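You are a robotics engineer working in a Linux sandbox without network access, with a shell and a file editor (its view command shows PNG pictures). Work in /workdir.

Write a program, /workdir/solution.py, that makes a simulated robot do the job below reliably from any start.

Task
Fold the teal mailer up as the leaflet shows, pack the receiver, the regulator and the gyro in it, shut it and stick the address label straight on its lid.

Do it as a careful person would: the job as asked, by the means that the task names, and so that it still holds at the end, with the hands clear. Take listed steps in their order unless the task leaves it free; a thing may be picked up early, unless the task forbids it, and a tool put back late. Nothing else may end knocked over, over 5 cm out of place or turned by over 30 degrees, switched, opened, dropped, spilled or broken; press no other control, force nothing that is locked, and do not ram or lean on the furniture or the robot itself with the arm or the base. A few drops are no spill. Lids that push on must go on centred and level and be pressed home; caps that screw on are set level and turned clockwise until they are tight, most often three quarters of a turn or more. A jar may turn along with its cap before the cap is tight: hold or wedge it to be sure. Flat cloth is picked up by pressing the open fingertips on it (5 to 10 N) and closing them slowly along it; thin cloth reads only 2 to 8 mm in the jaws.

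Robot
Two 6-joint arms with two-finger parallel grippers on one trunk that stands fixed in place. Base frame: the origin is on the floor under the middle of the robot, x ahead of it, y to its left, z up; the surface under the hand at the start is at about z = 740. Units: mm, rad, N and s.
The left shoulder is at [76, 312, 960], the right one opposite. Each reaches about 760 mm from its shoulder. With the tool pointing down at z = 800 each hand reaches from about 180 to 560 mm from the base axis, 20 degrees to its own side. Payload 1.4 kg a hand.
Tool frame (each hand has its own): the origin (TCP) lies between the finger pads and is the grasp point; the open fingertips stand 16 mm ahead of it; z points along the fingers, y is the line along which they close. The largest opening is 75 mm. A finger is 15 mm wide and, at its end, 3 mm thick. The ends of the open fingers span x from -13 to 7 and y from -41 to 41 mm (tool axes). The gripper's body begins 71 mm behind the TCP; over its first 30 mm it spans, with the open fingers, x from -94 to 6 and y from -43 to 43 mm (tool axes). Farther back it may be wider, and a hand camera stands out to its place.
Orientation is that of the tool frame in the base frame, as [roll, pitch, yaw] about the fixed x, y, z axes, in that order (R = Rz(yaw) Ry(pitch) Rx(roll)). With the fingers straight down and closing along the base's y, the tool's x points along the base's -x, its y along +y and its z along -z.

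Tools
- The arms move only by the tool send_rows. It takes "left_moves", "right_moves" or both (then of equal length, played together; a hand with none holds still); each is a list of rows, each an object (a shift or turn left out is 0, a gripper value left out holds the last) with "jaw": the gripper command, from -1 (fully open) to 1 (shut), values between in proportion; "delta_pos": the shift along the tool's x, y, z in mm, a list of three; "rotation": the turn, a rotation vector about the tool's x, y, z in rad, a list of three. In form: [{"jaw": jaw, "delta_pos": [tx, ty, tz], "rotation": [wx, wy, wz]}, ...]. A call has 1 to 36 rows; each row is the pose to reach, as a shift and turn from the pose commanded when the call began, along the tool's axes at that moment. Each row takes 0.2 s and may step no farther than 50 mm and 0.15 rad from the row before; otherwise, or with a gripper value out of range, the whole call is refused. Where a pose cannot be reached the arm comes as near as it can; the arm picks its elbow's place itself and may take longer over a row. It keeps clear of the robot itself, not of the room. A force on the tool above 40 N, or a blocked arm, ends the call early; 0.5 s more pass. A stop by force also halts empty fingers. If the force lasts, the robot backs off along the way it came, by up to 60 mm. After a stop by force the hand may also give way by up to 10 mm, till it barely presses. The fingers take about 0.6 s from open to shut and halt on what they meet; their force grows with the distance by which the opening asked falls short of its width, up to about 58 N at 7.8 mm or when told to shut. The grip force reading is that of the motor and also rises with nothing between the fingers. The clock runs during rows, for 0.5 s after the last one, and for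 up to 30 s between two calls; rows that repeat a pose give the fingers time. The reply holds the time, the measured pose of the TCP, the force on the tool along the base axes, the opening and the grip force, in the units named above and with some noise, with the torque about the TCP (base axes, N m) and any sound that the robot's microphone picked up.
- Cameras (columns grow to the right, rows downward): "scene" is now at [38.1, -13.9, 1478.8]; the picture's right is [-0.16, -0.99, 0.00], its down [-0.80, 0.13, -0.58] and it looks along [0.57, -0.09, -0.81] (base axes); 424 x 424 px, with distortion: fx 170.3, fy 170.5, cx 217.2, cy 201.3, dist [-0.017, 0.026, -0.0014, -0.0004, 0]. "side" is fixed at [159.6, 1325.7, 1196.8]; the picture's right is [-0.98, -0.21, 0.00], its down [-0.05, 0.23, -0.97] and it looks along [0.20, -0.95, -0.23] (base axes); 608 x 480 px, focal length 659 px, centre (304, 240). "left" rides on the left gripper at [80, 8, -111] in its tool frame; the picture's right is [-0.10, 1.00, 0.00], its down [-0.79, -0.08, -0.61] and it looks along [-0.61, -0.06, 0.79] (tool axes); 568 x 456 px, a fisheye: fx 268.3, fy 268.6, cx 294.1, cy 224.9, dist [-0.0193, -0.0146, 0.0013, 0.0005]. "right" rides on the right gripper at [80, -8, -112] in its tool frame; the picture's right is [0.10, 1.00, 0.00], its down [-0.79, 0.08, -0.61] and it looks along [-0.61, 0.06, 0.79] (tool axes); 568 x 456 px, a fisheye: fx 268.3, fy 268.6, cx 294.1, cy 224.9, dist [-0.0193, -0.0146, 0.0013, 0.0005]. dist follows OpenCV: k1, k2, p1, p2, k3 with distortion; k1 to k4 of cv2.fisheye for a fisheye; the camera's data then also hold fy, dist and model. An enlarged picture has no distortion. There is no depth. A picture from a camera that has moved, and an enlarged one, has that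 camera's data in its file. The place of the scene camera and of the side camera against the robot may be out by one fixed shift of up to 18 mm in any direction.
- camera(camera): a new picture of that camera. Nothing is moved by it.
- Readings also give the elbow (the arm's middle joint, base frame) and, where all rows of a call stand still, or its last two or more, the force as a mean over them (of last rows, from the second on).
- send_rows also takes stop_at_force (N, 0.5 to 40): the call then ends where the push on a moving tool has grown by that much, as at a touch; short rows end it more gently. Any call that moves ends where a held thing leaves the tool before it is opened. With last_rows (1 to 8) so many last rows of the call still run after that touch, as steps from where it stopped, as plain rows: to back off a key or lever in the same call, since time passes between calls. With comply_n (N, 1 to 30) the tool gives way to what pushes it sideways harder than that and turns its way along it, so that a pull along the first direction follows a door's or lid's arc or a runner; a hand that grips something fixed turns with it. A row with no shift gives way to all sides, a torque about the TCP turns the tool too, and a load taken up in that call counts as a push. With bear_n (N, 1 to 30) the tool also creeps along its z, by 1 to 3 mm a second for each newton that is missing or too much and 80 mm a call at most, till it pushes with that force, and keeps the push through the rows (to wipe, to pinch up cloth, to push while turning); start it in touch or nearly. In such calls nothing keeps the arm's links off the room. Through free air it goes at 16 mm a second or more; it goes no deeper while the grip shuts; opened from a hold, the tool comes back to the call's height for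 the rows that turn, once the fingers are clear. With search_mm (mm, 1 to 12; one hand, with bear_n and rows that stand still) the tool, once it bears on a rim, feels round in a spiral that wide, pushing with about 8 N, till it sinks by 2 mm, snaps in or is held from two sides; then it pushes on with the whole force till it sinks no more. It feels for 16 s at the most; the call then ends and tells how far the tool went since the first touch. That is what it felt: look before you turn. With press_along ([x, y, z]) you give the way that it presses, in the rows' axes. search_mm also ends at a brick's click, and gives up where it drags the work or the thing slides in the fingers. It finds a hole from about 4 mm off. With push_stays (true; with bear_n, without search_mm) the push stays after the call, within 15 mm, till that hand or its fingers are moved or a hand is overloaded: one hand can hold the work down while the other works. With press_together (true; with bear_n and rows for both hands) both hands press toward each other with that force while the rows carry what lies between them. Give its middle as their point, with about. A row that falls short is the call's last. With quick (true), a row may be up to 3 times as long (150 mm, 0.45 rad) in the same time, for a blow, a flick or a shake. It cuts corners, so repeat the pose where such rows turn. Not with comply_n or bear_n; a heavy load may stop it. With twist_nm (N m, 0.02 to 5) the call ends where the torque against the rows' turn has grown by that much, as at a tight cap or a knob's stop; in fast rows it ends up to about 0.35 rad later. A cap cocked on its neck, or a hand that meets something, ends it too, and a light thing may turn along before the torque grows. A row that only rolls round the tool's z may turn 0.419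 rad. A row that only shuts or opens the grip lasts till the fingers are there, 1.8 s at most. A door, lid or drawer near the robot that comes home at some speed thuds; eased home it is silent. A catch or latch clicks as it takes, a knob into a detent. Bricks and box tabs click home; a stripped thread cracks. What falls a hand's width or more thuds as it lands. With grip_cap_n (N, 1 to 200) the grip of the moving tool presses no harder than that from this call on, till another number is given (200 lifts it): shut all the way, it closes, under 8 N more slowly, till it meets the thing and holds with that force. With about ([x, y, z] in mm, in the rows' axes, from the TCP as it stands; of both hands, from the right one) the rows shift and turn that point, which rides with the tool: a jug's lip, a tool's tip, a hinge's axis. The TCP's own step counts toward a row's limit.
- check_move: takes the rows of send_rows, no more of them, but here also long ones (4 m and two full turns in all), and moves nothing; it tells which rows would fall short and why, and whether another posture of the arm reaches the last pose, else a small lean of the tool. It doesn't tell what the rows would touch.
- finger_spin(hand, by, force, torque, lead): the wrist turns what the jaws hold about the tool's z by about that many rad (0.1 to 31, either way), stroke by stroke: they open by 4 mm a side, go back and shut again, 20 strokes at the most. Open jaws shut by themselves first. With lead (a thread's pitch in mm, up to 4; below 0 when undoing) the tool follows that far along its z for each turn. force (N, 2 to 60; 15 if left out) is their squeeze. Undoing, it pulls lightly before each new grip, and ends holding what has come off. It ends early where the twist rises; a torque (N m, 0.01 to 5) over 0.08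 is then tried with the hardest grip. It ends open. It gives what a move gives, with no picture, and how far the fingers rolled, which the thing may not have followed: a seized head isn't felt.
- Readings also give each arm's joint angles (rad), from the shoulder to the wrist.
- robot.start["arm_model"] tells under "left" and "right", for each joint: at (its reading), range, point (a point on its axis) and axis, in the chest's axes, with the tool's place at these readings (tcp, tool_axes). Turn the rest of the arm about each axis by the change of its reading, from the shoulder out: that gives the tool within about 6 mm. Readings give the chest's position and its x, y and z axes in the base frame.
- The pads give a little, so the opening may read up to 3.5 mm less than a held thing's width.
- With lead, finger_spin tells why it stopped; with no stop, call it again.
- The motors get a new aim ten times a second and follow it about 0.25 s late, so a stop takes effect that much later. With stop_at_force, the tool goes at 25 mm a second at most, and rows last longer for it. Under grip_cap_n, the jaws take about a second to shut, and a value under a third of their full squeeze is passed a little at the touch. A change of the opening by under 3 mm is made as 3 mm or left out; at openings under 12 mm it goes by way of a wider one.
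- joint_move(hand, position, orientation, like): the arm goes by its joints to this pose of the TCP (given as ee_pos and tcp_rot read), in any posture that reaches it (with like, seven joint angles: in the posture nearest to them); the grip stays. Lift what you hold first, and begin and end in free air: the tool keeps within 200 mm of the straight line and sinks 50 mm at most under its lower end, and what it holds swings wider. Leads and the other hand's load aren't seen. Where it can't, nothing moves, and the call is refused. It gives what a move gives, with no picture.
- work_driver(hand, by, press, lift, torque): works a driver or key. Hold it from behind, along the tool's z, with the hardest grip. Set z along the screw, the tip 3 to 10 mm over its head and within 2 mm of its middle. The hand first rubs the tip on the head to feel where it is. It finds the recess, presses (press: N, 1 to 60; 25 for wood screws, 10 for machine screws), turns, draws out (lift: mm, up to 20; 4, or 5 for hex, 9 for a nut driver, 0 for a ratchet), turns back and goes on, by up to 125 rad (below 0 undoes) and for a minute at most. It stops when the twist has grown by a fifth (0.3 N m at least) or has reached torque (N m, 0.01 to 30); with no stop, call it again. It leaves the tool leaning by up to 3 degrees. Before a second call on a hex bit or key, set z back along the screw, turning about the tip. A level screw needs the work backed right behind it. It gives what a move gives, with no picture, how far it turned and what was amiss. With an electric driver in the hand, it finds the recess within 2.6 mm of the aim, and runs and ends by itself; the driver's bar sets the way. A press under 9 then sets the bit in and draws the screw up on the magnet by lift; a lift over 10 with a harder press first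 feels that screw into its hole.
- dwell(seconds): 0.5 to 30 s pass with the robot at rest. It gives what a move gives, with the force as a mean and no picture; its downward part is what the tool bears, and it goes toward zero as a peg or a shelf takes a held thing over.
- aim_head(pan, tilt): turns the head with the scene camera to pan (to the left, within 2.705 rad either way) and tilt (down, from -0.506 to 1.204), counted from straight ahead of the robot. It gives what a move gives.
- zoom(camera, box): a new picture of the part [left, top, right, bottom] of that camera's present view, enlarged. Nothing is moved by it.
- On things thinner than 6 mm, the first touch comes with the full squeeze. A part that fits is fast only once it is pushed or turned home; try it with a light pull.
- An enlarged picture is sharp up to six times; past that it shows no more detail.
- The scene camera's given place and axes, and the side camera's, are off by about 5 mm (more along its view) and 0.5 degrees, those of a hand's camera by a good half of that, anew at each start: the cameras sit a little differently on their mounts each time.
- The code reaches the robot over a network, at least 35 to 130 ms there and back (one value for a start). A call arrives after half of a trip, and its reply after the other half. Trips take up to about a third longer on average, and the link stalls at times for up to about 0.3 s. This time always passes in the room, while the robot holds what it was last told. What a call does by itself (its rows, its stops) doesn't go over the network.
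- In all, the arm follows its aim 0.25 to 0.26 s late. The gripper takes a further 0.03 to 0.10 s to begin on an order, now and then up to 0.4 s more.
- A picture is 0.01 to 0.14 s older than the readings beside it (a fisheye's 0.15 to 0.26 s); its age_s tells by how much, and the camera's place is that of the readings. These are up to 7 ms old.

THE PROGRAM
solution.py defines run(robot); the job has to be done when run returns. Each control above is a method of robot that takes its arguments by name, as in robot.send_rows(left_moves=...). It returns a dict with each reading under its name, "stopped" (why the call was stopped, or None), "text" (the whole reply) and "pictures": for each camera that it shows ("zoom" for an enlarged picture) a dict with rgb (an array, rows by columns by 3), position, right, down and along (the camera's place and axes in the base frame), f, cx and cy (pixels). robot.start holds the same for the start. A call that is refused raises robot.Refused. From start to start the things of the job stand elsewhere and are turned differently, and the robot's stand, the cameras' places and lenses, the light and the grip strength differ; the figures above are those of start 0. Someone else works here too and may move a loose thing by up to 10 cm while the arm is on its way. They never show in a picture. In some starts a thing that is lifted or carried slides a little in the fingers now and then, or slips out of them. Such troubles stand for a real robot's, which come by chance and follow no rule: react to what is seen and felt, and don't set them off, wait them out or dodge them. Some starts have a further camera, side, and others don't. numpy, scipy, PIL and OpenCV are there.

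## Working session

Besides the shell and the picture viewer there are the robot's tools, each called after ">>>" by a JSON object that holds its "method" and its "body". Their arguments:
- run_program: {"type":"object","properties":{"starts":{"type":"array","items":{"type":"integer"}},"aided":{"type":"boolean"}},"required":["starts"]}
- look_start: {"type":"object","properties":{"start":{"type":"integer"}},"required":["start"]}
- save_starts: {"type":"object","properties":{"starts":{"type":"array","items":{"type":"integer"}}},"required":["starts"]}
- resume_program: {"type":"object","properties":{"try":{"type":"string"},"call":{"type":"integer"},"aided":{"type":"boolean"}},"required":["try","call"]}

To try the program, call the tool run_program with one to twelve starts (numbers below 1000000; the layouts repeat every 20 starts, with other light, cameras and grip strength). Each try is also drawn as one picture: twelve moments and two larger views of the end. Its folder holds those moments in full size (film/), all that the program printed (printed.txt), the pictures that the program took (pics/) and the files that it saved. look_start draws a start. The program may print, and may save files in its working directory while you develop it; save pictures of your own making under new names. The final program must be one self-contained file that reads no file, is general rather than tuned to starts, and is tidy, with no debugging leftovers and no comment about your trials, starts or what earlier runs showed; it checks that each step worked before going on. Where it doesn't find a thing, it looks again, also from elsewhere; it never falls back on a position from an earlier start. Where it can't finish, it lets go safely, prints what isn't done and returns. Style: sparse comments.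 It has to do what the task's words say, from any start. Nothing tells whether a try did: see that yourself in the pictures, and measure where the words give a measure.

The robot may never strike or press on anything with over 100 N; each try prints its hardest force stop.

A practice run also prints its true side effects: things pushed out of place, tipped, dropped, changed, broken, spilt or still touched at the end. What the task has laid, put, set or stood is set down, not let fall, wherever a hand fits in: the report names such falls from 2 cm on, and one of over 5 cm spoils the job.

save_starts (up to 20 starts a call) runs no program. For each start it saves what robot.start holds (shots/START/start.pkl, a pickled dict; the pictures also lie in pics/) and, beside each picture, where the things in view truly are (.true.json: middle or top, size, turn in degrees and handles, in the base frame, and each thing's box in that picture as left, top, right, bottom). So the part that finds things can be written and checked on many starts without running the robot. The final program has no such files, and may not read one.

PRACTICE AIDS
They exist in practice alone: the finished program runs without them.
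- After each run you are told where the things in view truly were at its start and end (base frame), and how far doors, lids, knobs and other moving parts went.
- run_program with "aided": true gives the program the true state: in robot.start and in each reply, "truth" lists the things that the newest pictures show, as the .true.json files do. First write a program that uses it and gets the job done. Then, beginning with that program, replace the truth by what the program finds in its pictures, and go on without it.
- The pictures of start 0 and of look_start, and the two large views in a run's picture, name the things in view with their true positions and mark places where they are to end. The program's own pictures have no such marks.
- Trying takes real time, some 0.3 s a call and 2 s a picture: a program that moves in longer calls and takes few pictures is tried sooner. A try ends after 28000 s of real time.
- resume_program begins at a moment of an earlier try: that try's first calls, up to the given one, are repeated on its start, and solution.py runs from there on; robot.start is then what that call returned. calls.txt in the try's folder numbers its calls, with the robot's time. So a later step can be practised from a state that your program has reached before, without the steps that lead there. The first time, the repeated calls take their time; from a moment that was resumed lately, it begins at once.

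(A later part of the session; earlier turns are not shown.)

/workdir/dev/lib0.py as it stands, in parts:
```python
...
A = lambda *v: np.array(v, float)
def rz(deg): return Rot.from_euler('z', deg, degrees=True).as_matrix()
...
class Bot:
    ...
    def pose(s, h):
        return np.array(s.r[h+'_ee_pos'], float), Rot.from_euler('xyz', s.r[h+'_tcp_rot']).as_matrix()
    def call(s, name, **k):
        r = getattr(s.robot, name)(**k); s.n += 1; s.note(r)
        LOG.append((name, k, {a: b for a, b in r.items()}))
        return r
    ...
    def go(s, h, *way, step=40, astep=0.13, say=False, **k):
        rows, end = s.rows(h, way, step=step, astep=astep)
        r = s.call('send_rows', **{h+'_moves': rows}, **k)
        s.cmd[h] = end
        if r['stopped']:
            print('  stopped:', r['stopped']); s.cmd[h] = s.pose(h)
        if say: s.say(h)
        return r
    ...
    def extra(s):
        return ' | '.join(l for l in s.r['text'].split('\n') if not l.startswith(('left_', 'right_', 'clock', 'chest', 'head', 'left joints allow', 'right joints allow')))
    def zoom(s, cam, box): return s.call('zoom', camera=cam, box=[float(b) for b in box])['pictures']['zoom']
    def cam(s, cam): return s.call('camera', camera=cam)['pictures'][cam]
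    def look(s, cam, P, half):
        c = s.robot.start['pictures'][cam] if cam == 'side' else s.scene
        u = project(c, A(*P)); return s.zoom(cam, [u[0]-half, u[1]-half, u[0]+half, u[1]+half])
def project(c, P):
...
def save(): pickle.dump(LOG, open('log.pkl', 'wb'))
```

```bash
cd /workdir; ls runs/004_start7 runs/004_start7/pics | tr '\n' ' '; cat > mont <<'EOF'
#!/usr/bin/env python3
import sys,glob
from PIL import Image, ImageDraw
# mont run cols size n1 n2 ...   (numbers of pics, or all)
run=sorted(glob.glob(f'/workdir/runs/{int(sys.argv[1]):03d}_*'))[0] if sys.argv[1].isdigit() else sys.argv[1]
cols=int(sys.argv[2]); W=int(sys.argv[3]); fs=[]
for a in sys.argv[4:] or ['all']:
    if a=='all': fs+=[f for f in sorted(glob.glob(run+'/pics/*.png')) if '/000_' not in f]
    elif '-' in a and a.replace('-','').isdigit():
        lo,hi=map(int,a.split('-'))
        for n in range(lo,hi+1): fs+=sorted(glob.glob(run+f'/pics/{n:03d}_*.png'))
    elif a.isdigit(): fs+=sorted(glob.glob(run+f'/pics/{int(a):03d}_*.png'))
    else: fs+=sorted(glob.glob(run+'/'+a))
ims=[Image.open(f).convert('RGB') for f in fs]
ims=[m.resize((W,int(m.size[1]*W/m.size[0])),Image.LANCZOS) for m in ims]
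H=max(m.size[1] for m in ims); rows=(len(ims)+cols-1)//cols
o=Image.new('RGB',(W*min(cols,len(ims)),H*rows))
for i,(m,f) in enumerate(zip(ims,fs)):
    ImageDraw.Draw(m).text((3,3),f.split('/')[-1][:-4],fill=(255,0,0)); o.paste(m,((i%cols)*W,(i//cols)*H))
o.save('/workdir/pics/a.png'); print(o.size,len(ims))
EOF
chmod +x mont; ./mont 4 3 560 11 14 16 19 17 6
```

```text
runs/004_start7: calls.txt film film.png log.pkl pics printed.txt solution.py  runs/004_start7/pics: 000_left.json 000_left.png 000_right.json 000_right.png 000_scene.json 000_scene.png 000_side.json 000_side.png 002_zoom.json 002_zoom.png 003_zoom.json 003_zoom.png 004_zoom.json 004_zoom.png 005_zoom.json 005_zoom.png 006_zoom.json 006_zoom.png 008_right.json 008_right.png 011_side.json 011_side.png 012_zoom.json 012_zoom.png 013_scene.json 013_scene.png 015_zoom.json 015_zoom.png 018_zoom.json 018_zoom.png 019_left.json 019_left.png 021_zoom.json 021_zoom.png (1680, 560) 3
```

View /workdir/pics/a.png

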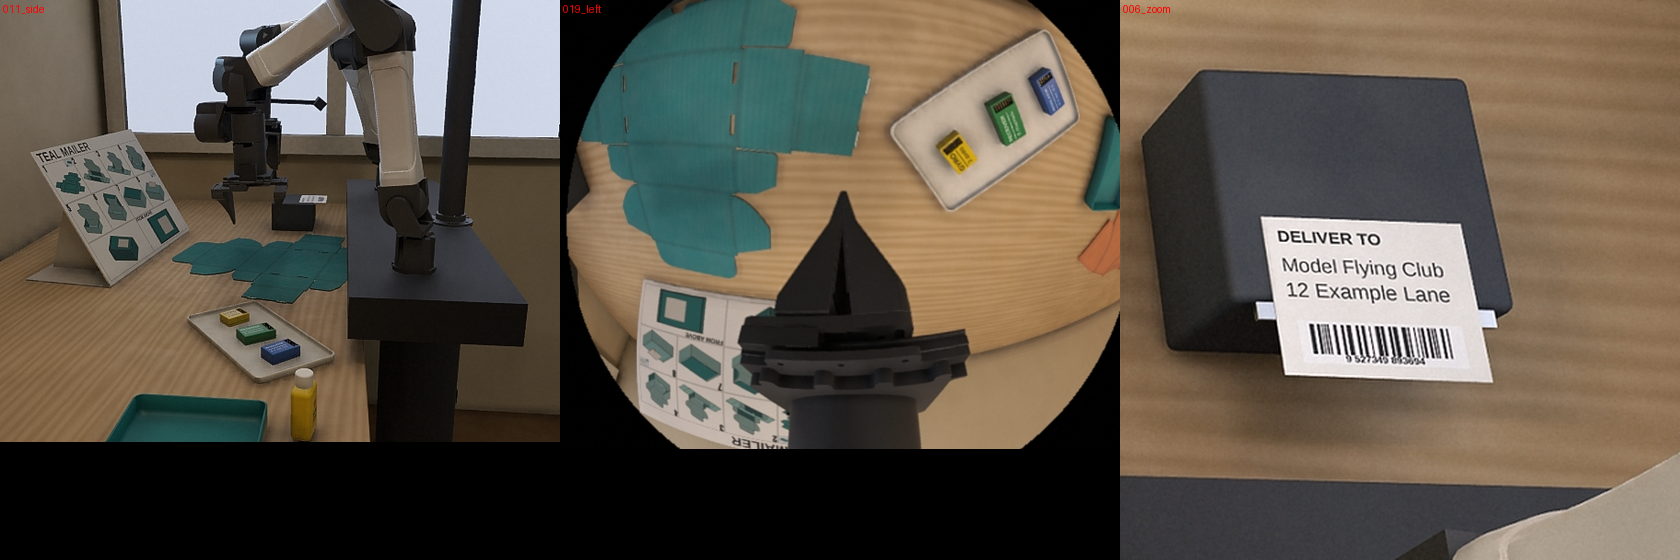

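```bash
cd /workdir; ./mont 4 2 700 12 15 18 21; cp pics/a.png pics/b.png; cat > dev/ortho.py <<'EOF'
import sys; sys.path.insert(0,'/workdir/dev')
from lib0 import *
L=pickle.load(open('/workdir/runs/004_start7/log.pkl','rb'))
zs=[r['pictures']['zoom'] for n,k,r in L if n=='zoom'][:4]
c=A(263,-44,742); M=rz(-102)
S=3
X,Y=np.meshgrid(np.arange(-250,250,1/S),np.arange(310,-140,-1/S))
P=c+np.stack([X,Y,0*X],-1)@M.T
out=np.zeros(X.shape+(3,),np.uint8); best=np.full(X.shape,1e9)
for z in zs:
    u=project(z,P).astype(np.float32); d=np.abs(u-212).max(-1)
    im=cv2.remap(z['rgb'],u[...,0],u[...,1],cv2.INTER_CUBIC); m=d<best; out[m]=im[m]; best[m]=d[m]
for x in range(-250,250,50): cv2.line(out,((x+250)*S,0),((x+250)*S,12),(255,0,0)); cv2.putText(out,str(x),((x+250)*S,24),0,0.4,(255,0,0))
for y in range(-100,310,50): cv2.line(out,(0,(310-y)*S),(12,(310-y)*S),(255,0,0)); cv2.putText(out,str(y),(14,(310-y)*S),0,0.4,(255,0,0))
cv2.imwrite('/workdir/pics/a.png',out[...,::-1])
EOF
python3 dev/ortho.py
```

```text
(1400, 1104) 4
```

View /workdir/pics/b.png

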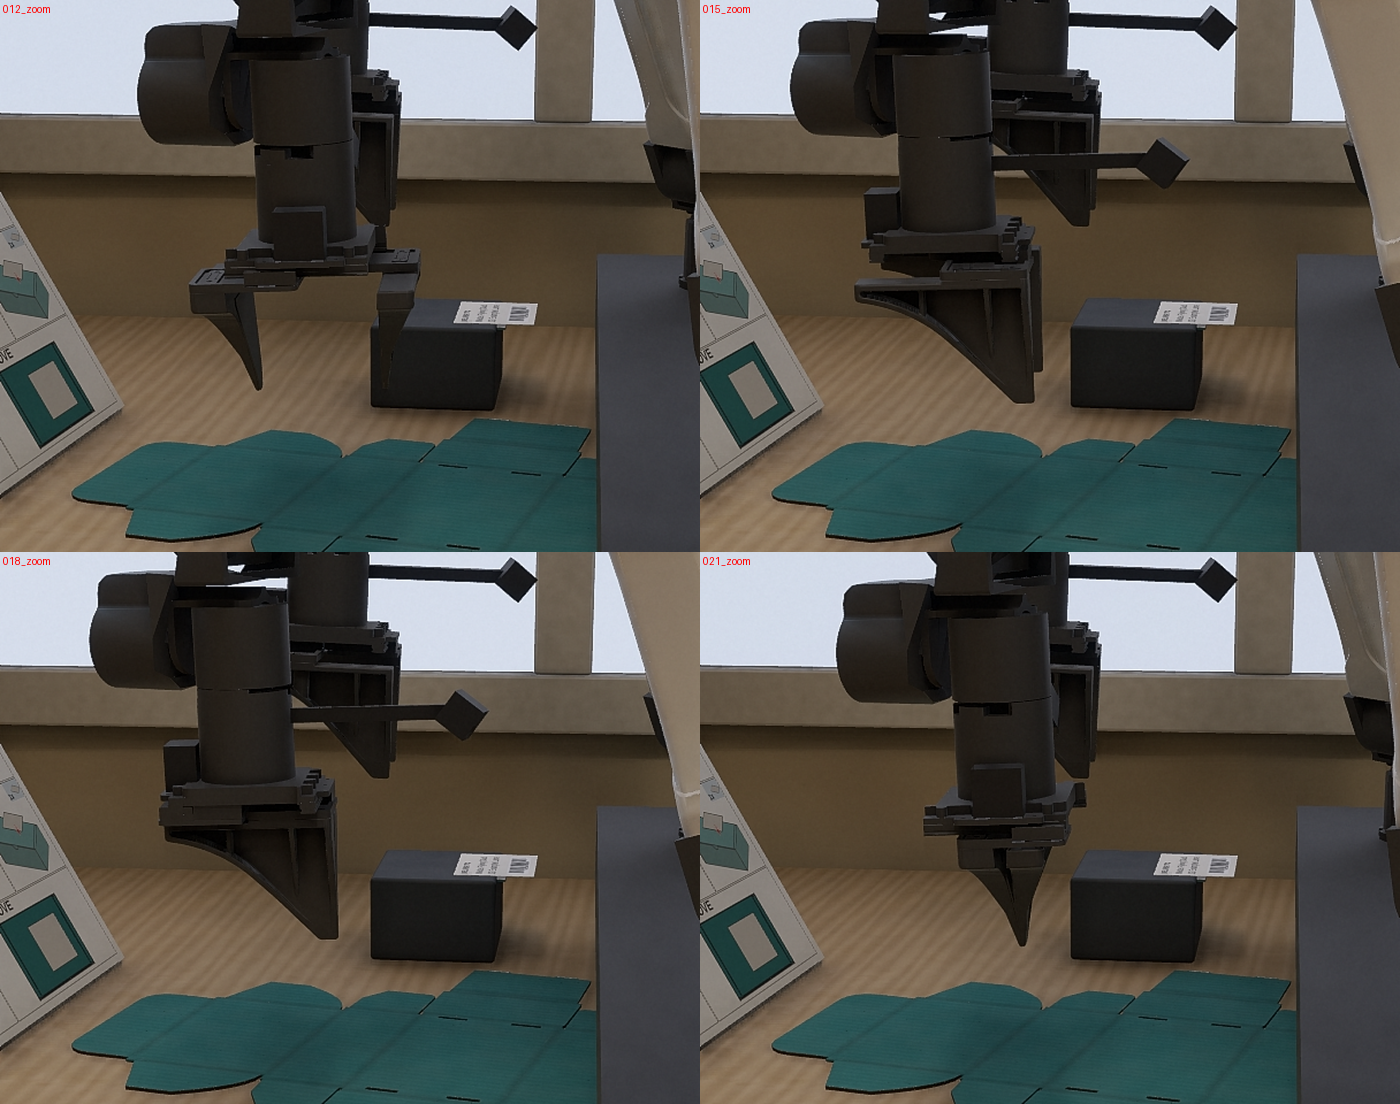

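View /workdir/pics/a.png

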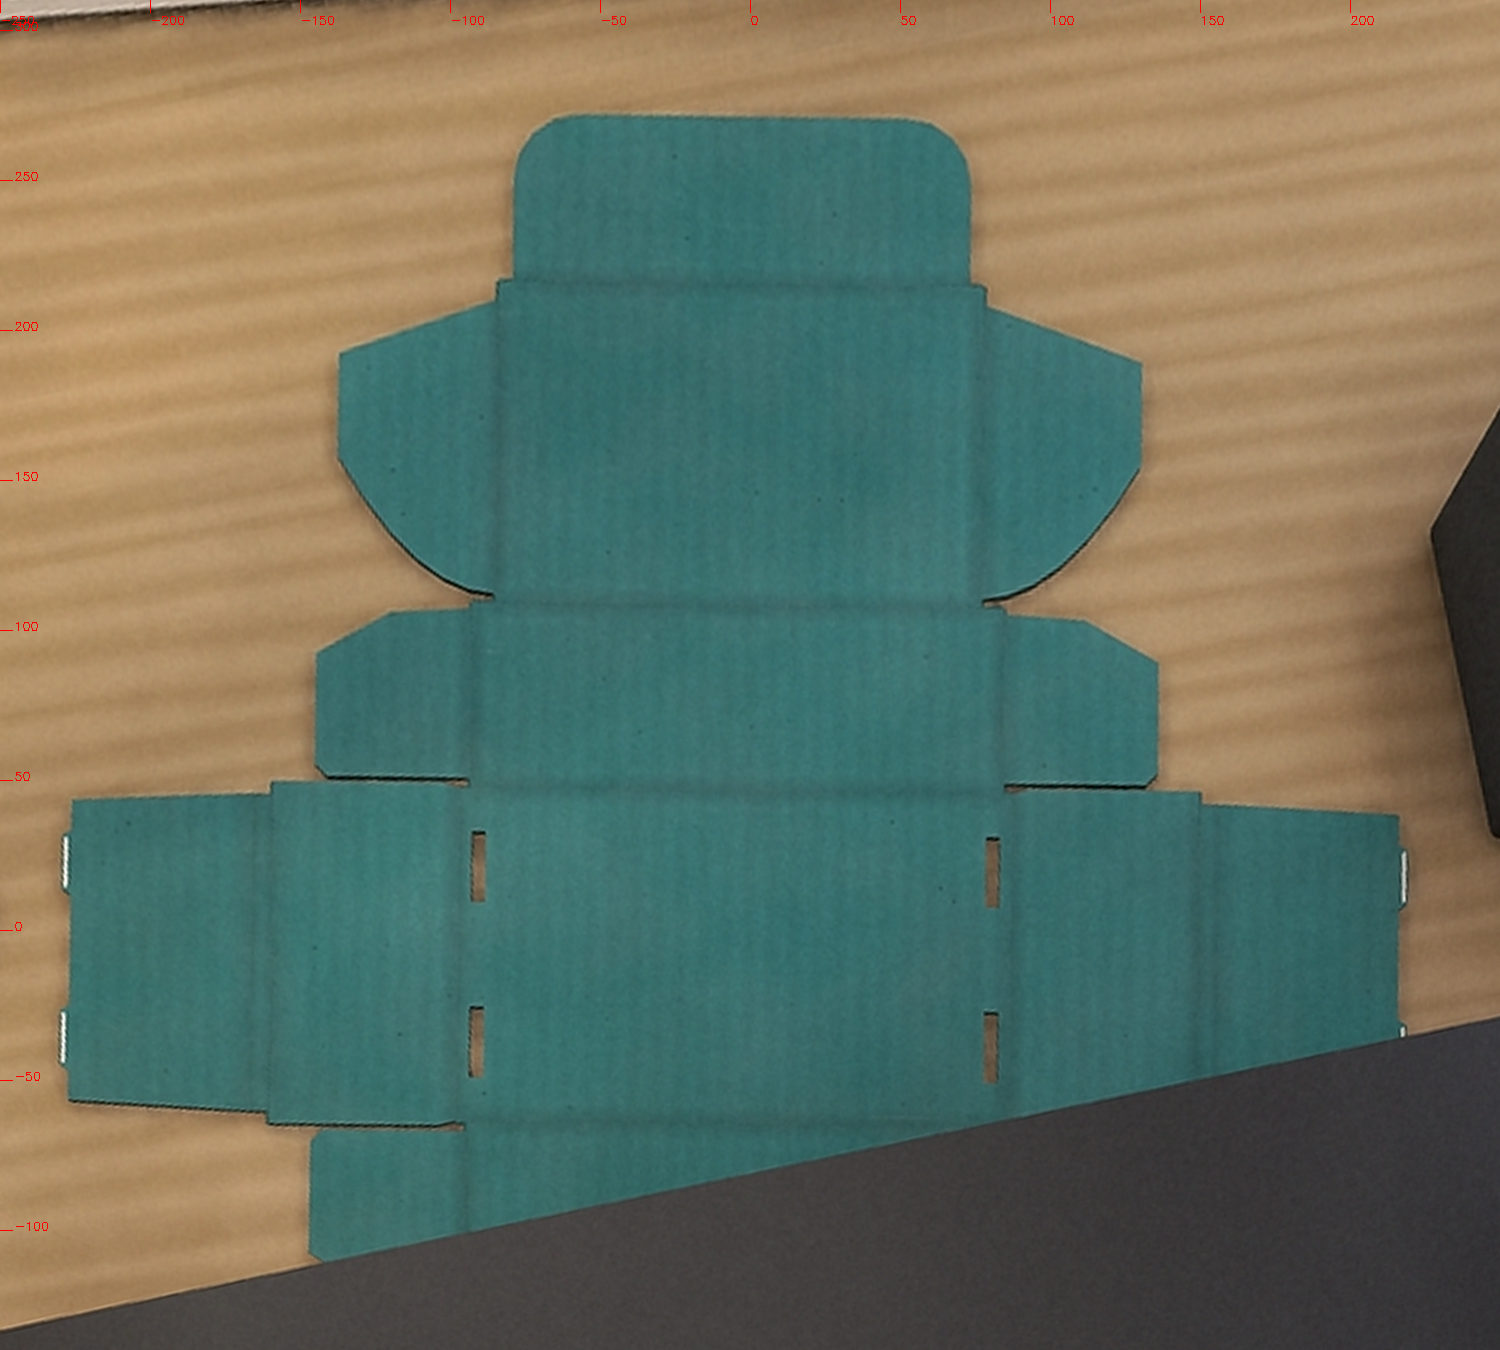

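```bash
cd /workdir; cat >> dev/lib0.py <<'EOF'
def ori(z, x):
    z = np.array(z, float); z /= np.linalg.norm(z); x = np.array(x, float); x = x-z*(x@z); x /= np.linalg.norm(x)
    return np.stack([x, np.cross(z, x), z], 1)
TIP = A(-1, 0, 16)
SHORT = {'front wall':'F','back wall':'B','lid':'L','right outer wall':'Ro','right wall top':'Rt','right inner wall':'Ri','left outer wall':'Lo','left wall top':'Lt','left inner wall':'Li','right front ear':'Rfe','left front ear':'Lfe','right back ear':'Rbe','left back ear':'Lbe','right lid wing':'Rw','left lid wing':'Lw'}
class MBot(Bot):
    def frame(s):
        m = s.T['teal mailer']; s.c = A(m['centre'][0], m['centre'][1], 740); s.M = rz(m['yaw'])
    def W(s, P, R, tip=TIP):
        R = s.M@R; return s.c+s.M@A(*P)-R@tip, R
    def tip(s, h, tip=TIP):
        p, R = s.pose(h); return s.M.T@(p+R@tip-s.c)
    def ctip(s, h, tip=TIP):
        p, R = s.cmd[h]; return s.M.T@(p+R@tip-s.c)
    def st(s, h, tag=''):
        tr = {t['name'].replace('teal mailer ', ''): t for t in s.r.get('truth', [])}
        m = tr.get('teal mailer')
        mm = '' if m is None else f"box {s.M.T@(A(*m['centre'])-s.c)} {m['yaw']-np.degrees(np.arctan2(s.M[1,0], s.M[0,0])):.0f} t{m['tilt']}"
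        print(f'[{s.n}]', tag, h[0], s.tip(h), 'd', s.ctip(h)-s.tip(h), 'F', s.M.T@A(*s.r[h+'_force']), mm, ' '.join(f"{SHORT.get(n, n)}={t['now']:.0f}" for n, t in tr.items() if 'now' in t and abs(t['now']) > 0.5), s.extra())
    def lk(s, cam, P, half): return s.look(cam, s.c+s.M@A(*P), half)
def begin(robot):
    b = MBot(robot); b.scene = robot.start['pictures'].get('scene'); b.frame(); return b
EOF
cat > dev/e2.py <<'EOF'
def run(robot):
    b = begin(robot)
    V = ori((0,0,-1),(0,-1,0))
    b.go('right', (*b.W((245,0,150), V), 1)); b.go('right', b.W((245,0,20), V)); b.st('right')
    b.go('left', (*b.W((-30,0,150), V), 1)); b.go('left', b.W((-30,0,20), V)); b.st('left')
    for z in (10,6,3,0,-3,-6,-9):
        b.go('left', b.W((-30,0,z), V)); b.st('left')
    for z in (10,6,3,0,-3):
        b.go('right', b.W((245,0,z), V)); b.st('right')
    b.cam('right')
    for x in (235,230,226,222,218,214):
        b.go('right', b.W((x,0,-2), V)); b.st('right')
    b.cam('right')
    for x,z in ((214,3),(214,8),(213,13),(211,20),(206,30)):
        b.go('right', b.W((x,0,z), V)); b.st('right')
    b.cam('right'); b.lk('side', (100,0,30), 80)
    save()
EOF
./mk dev/lib0.py dev/e2.py
```

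```text
(no output)
```

>>> {"method": "run_program", "body": {"starts": [0], "aided": true}}

```text
start 0: the program ran to its end; ended at 28 s after 31 calls; force stops 0; side effects: ml box is still touched; ml box right inner is still touched; picture: runs/005_start0/film.png
truly, at the start (base frame, mm): teal mailer middle [334.0, -87.0, 741.0], turned -80.0 degrees; receiver middle [533.0, 291.0, 752.0], turned 17.0 degrees; teal mailer inside top [338.0, -87.0, 743.0], turned -80.0 degrees; regulator middle [559.0, 221.0, 753.0], turned 24.0 degrees; gyro middle [507.0, 362.0, 752.0], turned 26.0 degrees; address label middle [354.0, -434.0, 815.0], turned -109.0 degrees; sunscreen middle [315.0, 535.0, 781.0], turned -100.0 degrees; stopwatch middle [314.0, 616.0, 748.0], turned -75.0 degrees; teal mailer front wall middle [248.0, -103.0, 741.0], turned to -0.0 degrees (shut 90.0, open 0.0); teal mailer back wall middle [421.0, -72.0, 741.0], turned to -0.0 degrees (shut 90.0, open 0.0); teal mailer right outer wall middle [357.0, -210.0, 741.0], turned to -0.0 degrees (shut 90.0, open 0.0); teal mailer right front ear middle [270.0, -216.0, 741.0], turned to -0.0 degrees (shut 90.0, open 0.0); field tray middle [445.0, 580.0, 755.0], turned 0.0 degrees; teal mailer left outer wall middle [312.0, 36.0, 741.0], turned to -0.0 degrees (shut 90.0, open 0.0); teal mailer left front ear middle [228.0, 10.0, 741.0], turned to -0.0 degrees (shut 90.0, open 0.0); teal mailer right back ear middle [440.0, -185.0, 741.0], turned to 0.0 degrees (shut 90.0, open 0.0)
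truly, at the end (base frame, mm): teal mailer middle [334.0, -87.0, 741.0], turned -80.0 degrees; receiver middle [533.0, 291.0, 752.0], turned 17.0 degrees; teal mailer inside top [338.0, -87.0, 743.0], turned -80.0 degrees; regulator middle [559.0, 221.0, 753.0], turned 24.0 degrees; gyro middle [507.0, 362.0, 752.0], turned 26.0 degrees; address label middle [354.0, -434.0, 815.0], turned -109.0 degrees; teal mailer right inner wall middle [369.0, -276.0, 759.0], turned to 5.2 degrees (shut 90.0, open 0.0); teal mailer right wall top middle [363.0, -244.0, 749.0], turned to 5.7 degrees (shut 90.0, open 0.0); teal mailer front wall middle [248.0, -103.0, 741.0], turned to 0.0 degrees (shut 90.0, open 0.0); teal mailer back wall middle [421.0, -71.0, 741.0], turned to 0.0 degrees (shut 90.0, open 0.0); teal mailer right outer wall middle [357.0, -210.0, 745.0], turned to 6.1 degrees (shut 90.0, open 0.0); teal mailer left outer wall middle [312.0, 36.0, 741.0], turned to 0.0 degrees (shut 90.0, open 0.0); teal mailer left front ear middle [228.0, 10.0, 742.0], turned to 0.0 degrees (shut 90.0, open 0.0); teal mailer left back ear middle [399.0, 41.0, 741.0], turned to 0.0 degrees (shut 90.0, open 0.0); teal mailer left wall top middle [305.0, 70.0, 742.0], turned to -0.0 degrees (shut 90.0, open 0.0); teal mailer right front ear middle [270.0, -216.0, 742.0], turned to 0.0 degrees (shut 90.0, open 0.0)
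truly, parts that move: teal mailer front wall turns from 90 (shut) to 0 (open) degrees: -0 at the start, -0 to -0 on the way, 0 at the end; teal mailer back wall turns from 90 (shut) to 0 (open) degrees: -0 at the start, -0 to -0 on the way, 0 at the end; teal mailer right outer wall turns from 90 (shut) to 0 (open) degrees: -0 at the start, -0 to 6.1 on the way, 6.1 at the end; teal mailer right front ear turns from 90 (shut) to 0 (open) degrees: -0 at the start, -0 to -0 on the way, 0 at the end; teal mailer left outer wall turns from 90 (shut) to 0 (open) degrees: -0 at the start, -0 to -0 on the way, 0 at the end; teal mailer left front ear turns from 90 (shut) to 0 (open) degrees: -0 at the start, -0 to -0 on the way, 0 at the end; teal mailer right back ear turns from 90 (shut) to 0 (open) degrees: 0 at the start, 0 to 0 on the way, 0 at the end; teal mailer right inner wall turns from 90 (shut) to 0 (open) degrees: 0 at the start, 0 to 5.2 on the way, 5.2 at the end
[2]  r [245.9   3.6  24.2] d [-0.9 -3.6 -4.2] F [-0.4  0.1  0.9] box [0. 0. 1.] 0 t0  
[4]  l [-27.2   0.8  27.3] d [-2.8 -0.8 -7.3] F [0.3 0.6 0. ] box [0. 0. 1.] 0 t0  
[5]  l [-28.4   0.5  16.5] d [-1.6 -0.5 -6.5] F [0.7 0.3 0.4] box [0. 0. 1.] 0 t0  
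[6]  l [-27.8   0.7  12.1] d [-2.2 -0.7 -6.1] F [0.2 1.  0.7] box [0. 0. 1.] 0 t0  
[7]  l [-28.5   0.4   8.4] d [-1.5 -0.4 -5.4] F [-1.5  0.1  0.7] box [0. 0. 1.] 0 t0  
[8]  l [-27.7   1.4   6.1] d [-2.3 -1.4 -6.1] F [-1.1 -0.   0.5] box [0. 0. 1.] 0 t0  
[9]  l [-26.5   1.6   5.2] d [-3.5 -1.6 -8.2] F [-1.2  0.4  1.2] box [0. 0. 1.] 0 t0  
[10]  l [-27.1   2.3   5. ] d [ -2.9  -2.3 -11. ] F [-1.5 -1.1  3.7] box [0. 0. 1.] 0 t0  
[11]  l [-26.9   1.9   4.8] d [ -3.1  -1.9 -13.8] F [0.  0.2 4.6] box [0. 0. 1.] 0 t0  
[12]  r [245.3   2.1  14. ] d [-0.3 -2.1 -4. ] F [-0.5  0.2  0.1] box [0. 0. 1.] 0 t0  
[13]  r [245.4   2.7  10.3] d [-0.4 -2.7 -4.3] F [-0.3  0.1  1.8] box [0. 0. 1.] 0 t0  
[14]  r [245.2   2.4   6.5] d [-0.2 -2.4 -3.5] F [-0.1 -0.1  0.8] box [0. 0. 1.] 0 t0  
[15]  r [245.4   2.7   3.5] d [-0.4 -2.7 -3.5] F [ 0.8 -0.2  0.9] box [0. 0. 1.] 0 t0  
[16]  r [245.7   2.3   1.1] d [-0.7 -2.3 -4.1] F [-0.  -0.6  0.5] box [0. 0. 1.] 0 t0  
[18]  r [236.4   1.8  -0.2] d [-1.4 -1.8 -1.8] F [-0.4 -0.2  0.3] box [0. 0. 1.] 0 t0  
[19]  r [232.    1.2  -0.6] d [-2.  -1.2 -1.4] F [-0.   1.1 -0.2] box [0. 0. 1.] 0 t0  
[20]  r [231.1   1.4  -0.6] d [-5.1 -1.4 -1.4] F [1.7 1.  1.1] box [0. 0. 1.] 0 t0  
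[21]  r [228.7   1.5  -0.6] d [-6.7 -1.5 -1.4] F [1.3 1.5 0.4] box [0. 0. 1.] 0 t0  
[22]  r [227.1   1.9  -0.8] d [-9.1 -1.9 -1.2] F [1.6 1.3 1.3] box [0. 0. 1.] 0 t0  
[23]  r [224.8   2.3  -0.7] d [-10.8  -2.3  -1.3] F [3.8 2.9 0.8] box [0. 0. 1.] 0 t0  
[25]  r [224.7   1.9   0.3] d [-10.7  -1.9   2.7] F [ 3.4  1.6 -1.6] box [0. 0. 1.] 0 t0  
[26]  r [224.5   1.7   5. ] d [-10.5  -1.7   3. ] F [ 2.9  0.8 -0.8] box [0. 0. 1.] 0 t0 Ri=1 Rt=1 Ro=2 
[27]  r [224.1   1.6   9.6] d [-11.1  -1.6   3.4] F [ 2.7  1.  -1.3] box [0. 0. 1.] 0 t0 Ri=1 Rt=2 Ro=3 
[28]  r [223.1   1.4  16.1] d [-12.1  -1.4   3.9] F [ 3.5  1.4 -0.3] box [0. 0. 1.] 0 t0 Ri=3 Rt=4 Ro=4 
[29]  r [220.7   1.2  25.5] d [-14.7  -1.2   4.5] F [ 3.5 -0.1 -0.4] box [0. 0. 1.] 0 t0 Ri=5 Rt=6 Ro=6
```

```bash
cd /workdir; cat > dev/e3.py <<'EOF'
def run(robot):
    b = begin(robot)
    VL = ori((0.5,0,-0.87),(0,-1,0))
    VR = ori((-0.2,0,-1),(1,0,0))
    b.go('right', (*b.W((60,-140,150), VR), 1)); b.go('right', b.W((60,-135,15), VR)); b.st('right')
    b.go('left', (*b.W((-70,35,150), VL), 1)); b.go('left', b.W((-70,35,20), VL)); b.go('left', b.W((-70,35,-16), VL)); b.st('left')
    def arc(a, r): return b.W((60,-56.5-r*np.cos(np.radians(a))-3, 1.5+r*np.sin(np.radians(a))-10), VR)
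    b.go('right', arc(-5,78)); b.st('right')
    b.go('right', arc(-5,55), step=8); b.st('right')
    for a in (15,30,45):
        b.go('right', arc(a,54), step=8); b.st('right', a)
    b.go('right', arc(30,66), arc(30,90), step=8); b.st('right', 'rel')
    b.call('dwell', seconds=10); b.st('right', 'dwell')
    b.lk('side', (0,0,30), 80)
    b.go('right', arc(15,80)); 
    for a in (15,30,45,60,75,90):
        b.go('right', arc(a,54), step=8); b.st('right', a)
    b.lk('side', (0,0,30), 80)
    b.go('right', arc(70,66), arc(50,80), arc(40,95), step=8); b.st('right', 'rel')
    b.call('dwell', seconds=10); b.st('right', 'dwell')
    b.go('right', arc(40,75)); 
    for a in (50,70,90,105,120,135):
        b.go('right', arc(a,54), step=8); b.st('right', a)
    b.lk('side', (0,0,30), 80)
    b.go('right', arc(110,66), arc(80,80), arc(50,95), step=8); b.st('right', 'rel')
    b.call('dwell', seconds=10); b.st('right', 'dwell')
    b.go('right', arc(50,75)); 
    for a in (70,90,105,120,135,150,160):
        b.go('right', arc(a,54), step=8); b.st('right', a)
    b.lk('side', (0,0,30), 80)
    b.go('right', arc(140,60), arc(110,66), arc(80,80), arc(50,95), step=8); b.st('right', 'rel')
    b.call('dwell', seconds=10); b.st('right', 'dwell')
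    b.call('dwell', seconds=30); b.st('right', 'dwell')
    b.lk('side', (0,0,30), 80)
    save()
EOF
./mk dev/lib0.py dev/e3.py
```

```text
(no output)
```

>>> {"method": "run_program", "body": {"starts": [0], "aided": true}}

```text
start 0: the program ran to its end; ended at 126 s after 46 calls; force stops 1, the hardest at 40 N; side effects: ml box is still touched; picture: runs/006_start0/film.png
truly, at the start (base frame, mm): teal mailer middle [334.0, -87.0, 741.0], turned -80.0 degrees; receiver middle [533.0, 291.0, 752.0], turned 17.0 degrees; teal mailer inside top [338.0, -87.0, 743.0], turned -80.0 degrees; regulator middle [559.0, 221.0, 753.0], turned 24.0 degrees; gyro middle [507.0, 362.0, 752.0], turned 26.0 degrees; address label middle [354.0, -434.0, 815.0], turned -109.0 degrees; sunscreen middle [315.0, 535.0, 781.0], turned -100.0 degrees; stopwatch middle [314.0, 616.0, 748.0], turned -75.0 degrees; teal mailer front wall middle [248.0, -103.0, 741.0], turned to -0.0 degrees (shut 90.0, open 0.0); teal mailer back wall middle [421.0, -72.0, 741.0], turned to -0.0 degrees (shut 90.0, open 0.0); teal mailer right outer wall middle [357.0, -210.0, 741.0], turned to -0.0 degrees (shut 90.0, open 0.0); teal mailer right front ear middle [270.0, -216.0, 741.0], turned to -0.0 degrees (shut 90.0, open 0.0); field tray middle [445.0, 580.0, 755.0], turned 0.0 degrees; teal mailer left outer wall middle [312.0, 36.0, 741.0], turned to -0.0 degrees (shut 90.0, open 0.0); teal mailer left front ear middle [228.0, 10.0, 741.0], turned to -0.0 degrees (shut 90.0, open 0.0); teal mailer right back ear middle [440.0, -185.0, 741.0], turned to 0.0 degrees (shut 90.0, open 0.0)
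truly, at the end (base frame, mm): teal mailer middle [335.0, -87.0, 741.0], turned -80.0 degrees; receiver middle [533.0, 291.0, 752.0], turned 17.0 degrees; teal mailer inside top [339.0, -87.0, 743.0], turned -80.0 degrees; regulator middle [559.0, 221.0, 753.0], turned 24.0 degrees; gyro middle [507.0, 362.0, 752.0], turned 26.0 degrees; address label middle [354.0, -434.0, 815.0], turned -109.0 degrees; teal mailer left outer wall middle [312.0, 36.0, 742.0], turned to 0.1 degrees (shut 90.0, open 0.0); teal mailer left back ear middle [399.0, 41.0, 742.0], turned to 0.1 degrees (shut 90.0, open 0.0); teal mailer back wall middle [421.0, -72.0, 742.0], turned to 0.0 degrees (shut 90.0, open 0.0); teal mailer left wall top middle [306.0, 70.0, 742.0], turned to -0.0 degrees (shut 90.0, open 0.0); teal mailer left inner wall middle [300.0, 104.0, 742.0], turned to -0.0 degrees (shut 90.0, open 0.0); teal mailer left front ear middle [229.0, 10.0, 742.0], turned to 0.0 degrees (shut 90.0, open 0.0); teal mailer right front ear middle [270.0, -216.0, 742.0], turned to -0.0 degrees (shut 90.0, open 0.0); teal mailer front wall middle [248.0, -103.0, 742.0], turned to 0.0 degrees (shut 90.0, open 0.0); teal mailer left lid wing middle [488.0, 47.0, 742.0], turned to 0.0 degrees (shut 90.0, open 0.0); teal mailer lid middle [506.0, -56.0, 742.0], turned to -0.0 degrees (shut 90.0, open 0.0)
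truly, parts that move: teal mailer front wall turns from 90 (shut) to 0 (open) degrees: -0 at the start, -0 to -0 on the way, 0 at the end; teal mailer back wall turns from 90 (shut) to 0 (open) degrees: -0 at the start, -0 to -0 on the way, 0 at the end; teal mailer right outer wall turns from 90 (shut) to 0 (open) degrees: -0 at the start, -0 to -0 on the way, 0 at the end; teal mailer right front ear turns from 90 (shut) to 0 (open) degrees: -0 at the start, -0 to -0 on the way, -0 at the end; teal mailer left outer wall turns from 90 (shut) to 0 (open) degrees: -0 at the start, -0 to 0.1 on the way, 0.1 at the end; teal mailer left front ear turns from 90 (shut) to 0 (open) degrees: -0 at the start, -0 to -0 on the way, 0 at the end; teal mailer right back ear turns from 90 (shut) to 0 (open) degrees: 0 at the start, 0 to 0 on the way, -0 at the end; teal mailer right wall top turns from 90 (shut) to 0 (open) degrees: 0 at the start, 0 to 0 on the way, -0 at the end
.3  -3.7 -36.9] F [-0.3  0.6  0.9] box [0.2 1.  1. ] 0 t0  stops so far: 1, the hardest at 40 N
[25] 50 r [ 60.2 -94.5  69.8] d [ -0.2   0.3 -36.9] F [ 0.  -1.5  0.5] box [0.2 1.  1. ] 0 t0  stops so far: 1, the hardest at 40 N
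[26] 70 r [ 59.7 -75.2  79.9] d [  0.3  -2.7 -37.6] F [ 0.4 -1.4  0.1] box [0.2 1.  1. ] 0 t0  stops so far: 1, the hardest at 40 N
[27] 90 r [ 59.9 -56.1  84. ] d [  0.1  -3.4 -38.5] F [-0.4 -1.6  0.4] box [0.2 1.  1. ] 0 t0  stops so far: 1, the hardest at 40 N
[28] 105 r [ 60.3 -42.4  81. ] d [ -0.3  -3.2 -37.3] F [ 0.9 -0.9 -0.4] box [0.2 1.  1. ] 0 t0  stops so far: 1, the hardest at 40 N
[29] 120 r [ 60.2 -32.1  75.7] d [ -0.2  -0.4 -37.4] F [ 0.2 -1.3  0.5] box [0.2 1.  1. ] 0 t0  stops so far: 1, the hardest at 40 N
[30] 135 r [ 61.  -21.1  67.6] d [ -1.   -0.2 -37.9] F [ 0.2 -2.9  1.2] box [0.2 1.  1. ] 0 t0  stops so far: 1, the hardest at 40 N
[32] rel r [  59.9 -115.9  101.3] d [  0.1  -4.6 -37. ] F [0.7 2.  0.4] box [0.2 1.  1. ] 0 t0  stops so far: 1, the hardest at 40 N
[33] dwell r [  59.9 -116.4  101.1] d [  0.1  -4.2 -36.8] F [ 0.1  0.5 -0.2] box [0.2 1.  1. ] 0 t0  stops so far: 1, the hardest at 40 N
[35] 70 r [ 60.3 -77.6  79.3] d [ -0.3  -0.3 -37. ] F [-0.4 -2.1  0.4] box [0.2 1.  1. ] 0 t0  stops so far: 1, the hardest at 40 N
[36] 90 r [ 59.6 -56.8  82.3] d [  0.4  -2.7 -36.8] F [ 0.5 -2.3 -0.3] box [0.2 1.  1. ] 0 t0  stops so far: 1, the hardest at 40 N
[37] 105 r [ 59.5 -42.4  80.3] d [  0.5  -3.1 -36.6] F [-0.4 -1.8 -0.2] box [0.2 1.  1. ] 0 t0  stops so far: 1, the hardest at 40 N
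[38] 120 r [ 60.8 -31.3  75.2] d [ -0.8  -1.2 -36.9] F [ 0.3 -1.1 -0.5] box [0.2 1.  1. ] 0 t0  stops so far: 1, the hardest at 40 N
[39] 135 r [ 61.2 -21.3  68.3] d [ -1.2   0.  -38.6] F [ 0.4 -2.   0.8] box [0.2 1.  1. ] 0 t0  stops so far: 1, the hardest at 40 N
[40] 150 r [ 61.8 -12.4  57.5] d [ -1.8  -0.4 -39. ] F [ 0.2 -2.4 -0.2] box [0.2 1.  1. ] 0 t0  stops so far: 1, the hardest at 40 N
[41] 160 r [62.  -7.8 49.1] d [ -2.   -0.9 -39.1] F [ 0.3 -0.7 -0.1] box [0.2 1.  1. ] 0 t0  stops so far: 1, the hardest at 40 N
[43] rel r [  59.  -115.7  100.8] d [  1.   -4.8 -36.5] F [-0.7  1.3  0.4] box [0.2 1.  1. ] 0 t0  stops so far: 1, the hardest at 40 N
[44] dwell r [  58.9 -116.2  100.6] d [  1.1  -4.4 -36.3] F [-0.9  0.8  0.2] box [0.2 1.  1. ] 0 t0  stops so far: 1, the hardest at 40 N
[45] dwell r [  59.  -116.8  100.6] d [  1.   -3.8 -36.3] F [-0.3  0.7  0.1] box [0.2 1.  1. ] 0 t0  stops so far: 1, the hardest at 40 N
```

```bash
cd /workdir; head -12 runs/006_start0/printed.txt | cut -c1-400; ./mont 6 3 500 film/01* film/02* film/03*
```

```text
[2]  r [  59.1 -132.1   23.5] d [ 0.9 -2.9 -8.5] F [-0.9 -0.5  1. ] box [0. 0. 1.] 0 t0  right hand out of reach, approached as far as the arm can: row 4 (row 4: the arm would meet the robot's body; short by 6.0 mm and 0.0 rad)
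  stopped: stopped in row 1 (left hand): the force on the tool passed its limit at 40 N (the readings are from after the stop); the commanded pose is now the measured one
[5]  l [-64.6  38.2   5.3] d [0. 0. 0.] F [-0.4 -0.7  0.8] box [0.2 1.  1. ] 0 t0  stops so far: 1, the hardest at 40 N | stopped in row 1 (left hand): the force on the tool passed its limit at 40 N (the readings are from after the stop); the commanded pose is now the measured one
[6]  r [  57.8 -131.4   22.3] d [  2.2  -5.8 -37.6] F [0.9 0.3 1.2] box [0.2 1.  1. ] 0 t0  right hand out of reach, approached as far as the arm can: row 1 (row 1: the arm would meet the robot's body; short by 28.0 mm and 0.0 rad) | stops so far: 1, the hardest at 40 N
[7]  r [  59.2 -110.6   23. ] d [  0.8  -3.7 -36.3] F [-1.5 -2.1 -0.6] box [0.2 1.  1. ] 0 t0  stops so far: 1, the hardest at 40 N
[8] 15 r [  60.8 -110.1   39.5] d [ -0.8  -1.6 -34. ] F [-0.7  0.2 -0.2] box [0.2 1.  1. ] 0 t0  stops so far: 1, the hardest at 40 N
[9] 30 r [  61.3 -105.8   52.8] d [ -1.3  -0.4 -34.3] F [-0.2  0.4 -1.1] box [0.2 1.  1. ] 0 t0  stops so far: 1, the hardest at 40 N
[10] 45 r [ 60.6 -97.3  64. ] d [ -0.6  -0.4 -34.4] F [-0.4  0.1 -1.1] box [0.2 1.  1. ] 0 t0  stops so far: 1, the hardest at 40 N
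[11] rel r [  58.  -130.4   72.9] d [  2.   -7.  -36.4] F [-0.4  1.8 -1. ] box [0.2 1.  1. ] 0 t0  stops so far: 1, the hardest at 40 N
[12] dwell r [  58.1 -130.9   72.7] d [  1.9  -6.6 -36.2] F [-0.4  0.3 -1.2] box [0.2 1.  1. ] 0 t0  stops so far: 1, the hardest at 40 N
[15] 15 r [  61.6 -111.5   43.1] d [ -1.6  -0.2 -37.6] F [ 0.1 -0.4  0.5] box [0.2 1.  1. ] 0 t0  stops so far: 1, the hardest at 40 N
[16] 30 r [  60.8 -105.4   52.7] d [ -0.8  -0.9 -34.2] F [ 0.2 -0.1 -0.3] box [0.2 1.  1. ] 0 t0  stops so far: 1, the hardest at 40 N
(1500, 312) 3
```

View /workdir/pics/a.png

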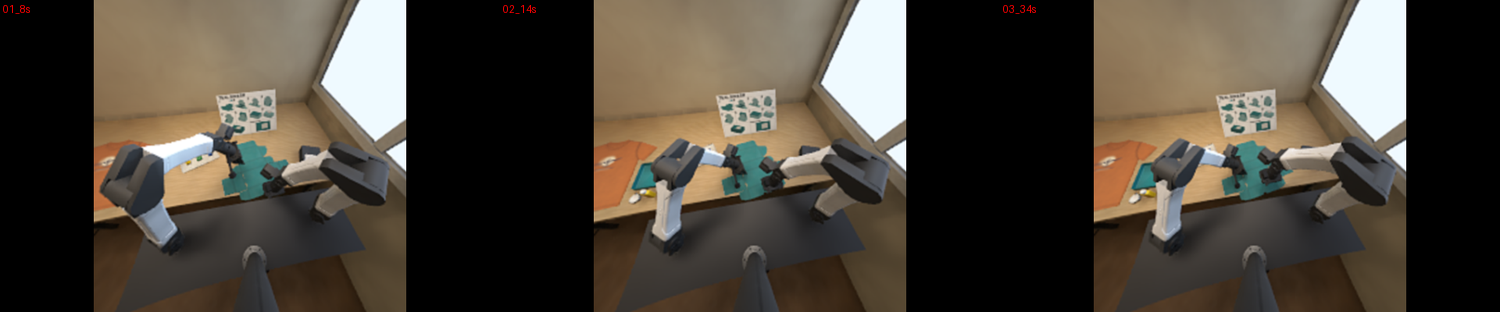

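```bash
cd /workdir; cat > dev/t1.py <<'EOF'
import sys; sys.path.insert(0,'/workdir/dev')
from lib0 import *
for s in (4,16,3):
    st=pickle.load(open(f'/workdir/shots/{s}/start.pkl','rb'))
    c=st['pictures']['side']; im=cv2.resize(c['rgb'],None,fx=1,fy=1)
    im=np.clip((im/255.)**0.6*255,0,255).astype(np.uint8)
    x0,x1,y0,z0,z1=-60,160,450,800,853
    def ln(a,b):
        u=project(c,np.array([a,b],float)).astype(int); cv2.line(im,tuple(map(int,u[0])),tuple(map(int,u[1])),(255,0,0),1)
    for z in (z0,z1): ln((x1,-y0,z),(x1,y0,z)); ln((x0,y0,z),(x1,y0,z))
    ln((x1,y0,z0),(x1,y0,z1)); ln((x1,-y0,z0),(x1,-y0,z1))
    out=im if s==4 else np.hstack([out,im])
cv2.imwrite('/workdir/pics/a.png',out[...,::-1])
EOF
python3 dev/t1.py
python3 - <<'EOF'
import re
s=open('/workdir/dev/lib0.py').read()
s=s.replace("""        if r['stopped']:
            print('  stopped:', r['stopped']); s.cmd[h] = s.pose(h)""","""        if r['stopped'] or 'out of reach' in r['text']:
            print('  stopped/short:', s.extra()); s.cmd[h] = s.pose(h)""")
s=s.replace("'right joints allow')))","'right joints allow', 'stops so far')))")
s=s.replace("""    def lk(s,""","""    def fine(s, h, P, R, tip=TIP, n=2, **k):
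        s.go(h, s.W(P, R, tip), **k); tp, TR = s.W(P, R, tip)
        for i in range(n):
            p, Q = s.pose(h); cp, CR = s.cmd[h]
            s.go(h, (cp+0.9*(tp-p), TR@Q.T@CR))
    def rel(s, h, *ds, **k):
        p, R = s.cmd[h]; return s.go(h, *[(p+s.M@A(*d), R) for d in ds], **k)
    def lk(s,""")
open('/workdir/dev/lib0.py','w').write(s)
s=open('/workdir/dev/e3.py').read()
s=s.replace("b.go('left', b.W((-70,35,20), VL)); b.go('left', b.W((-70,35,-16), VL))","b.go('left', b.W((-70,35,15), VL)); b.go('left', b.W((-70,35,-16), VL), step=3)")
open('/workdir/dev/e3.py','w').write(s)
EOF
./mk dev/lib0.py dev/e3.py
```

```text
(no output)
```

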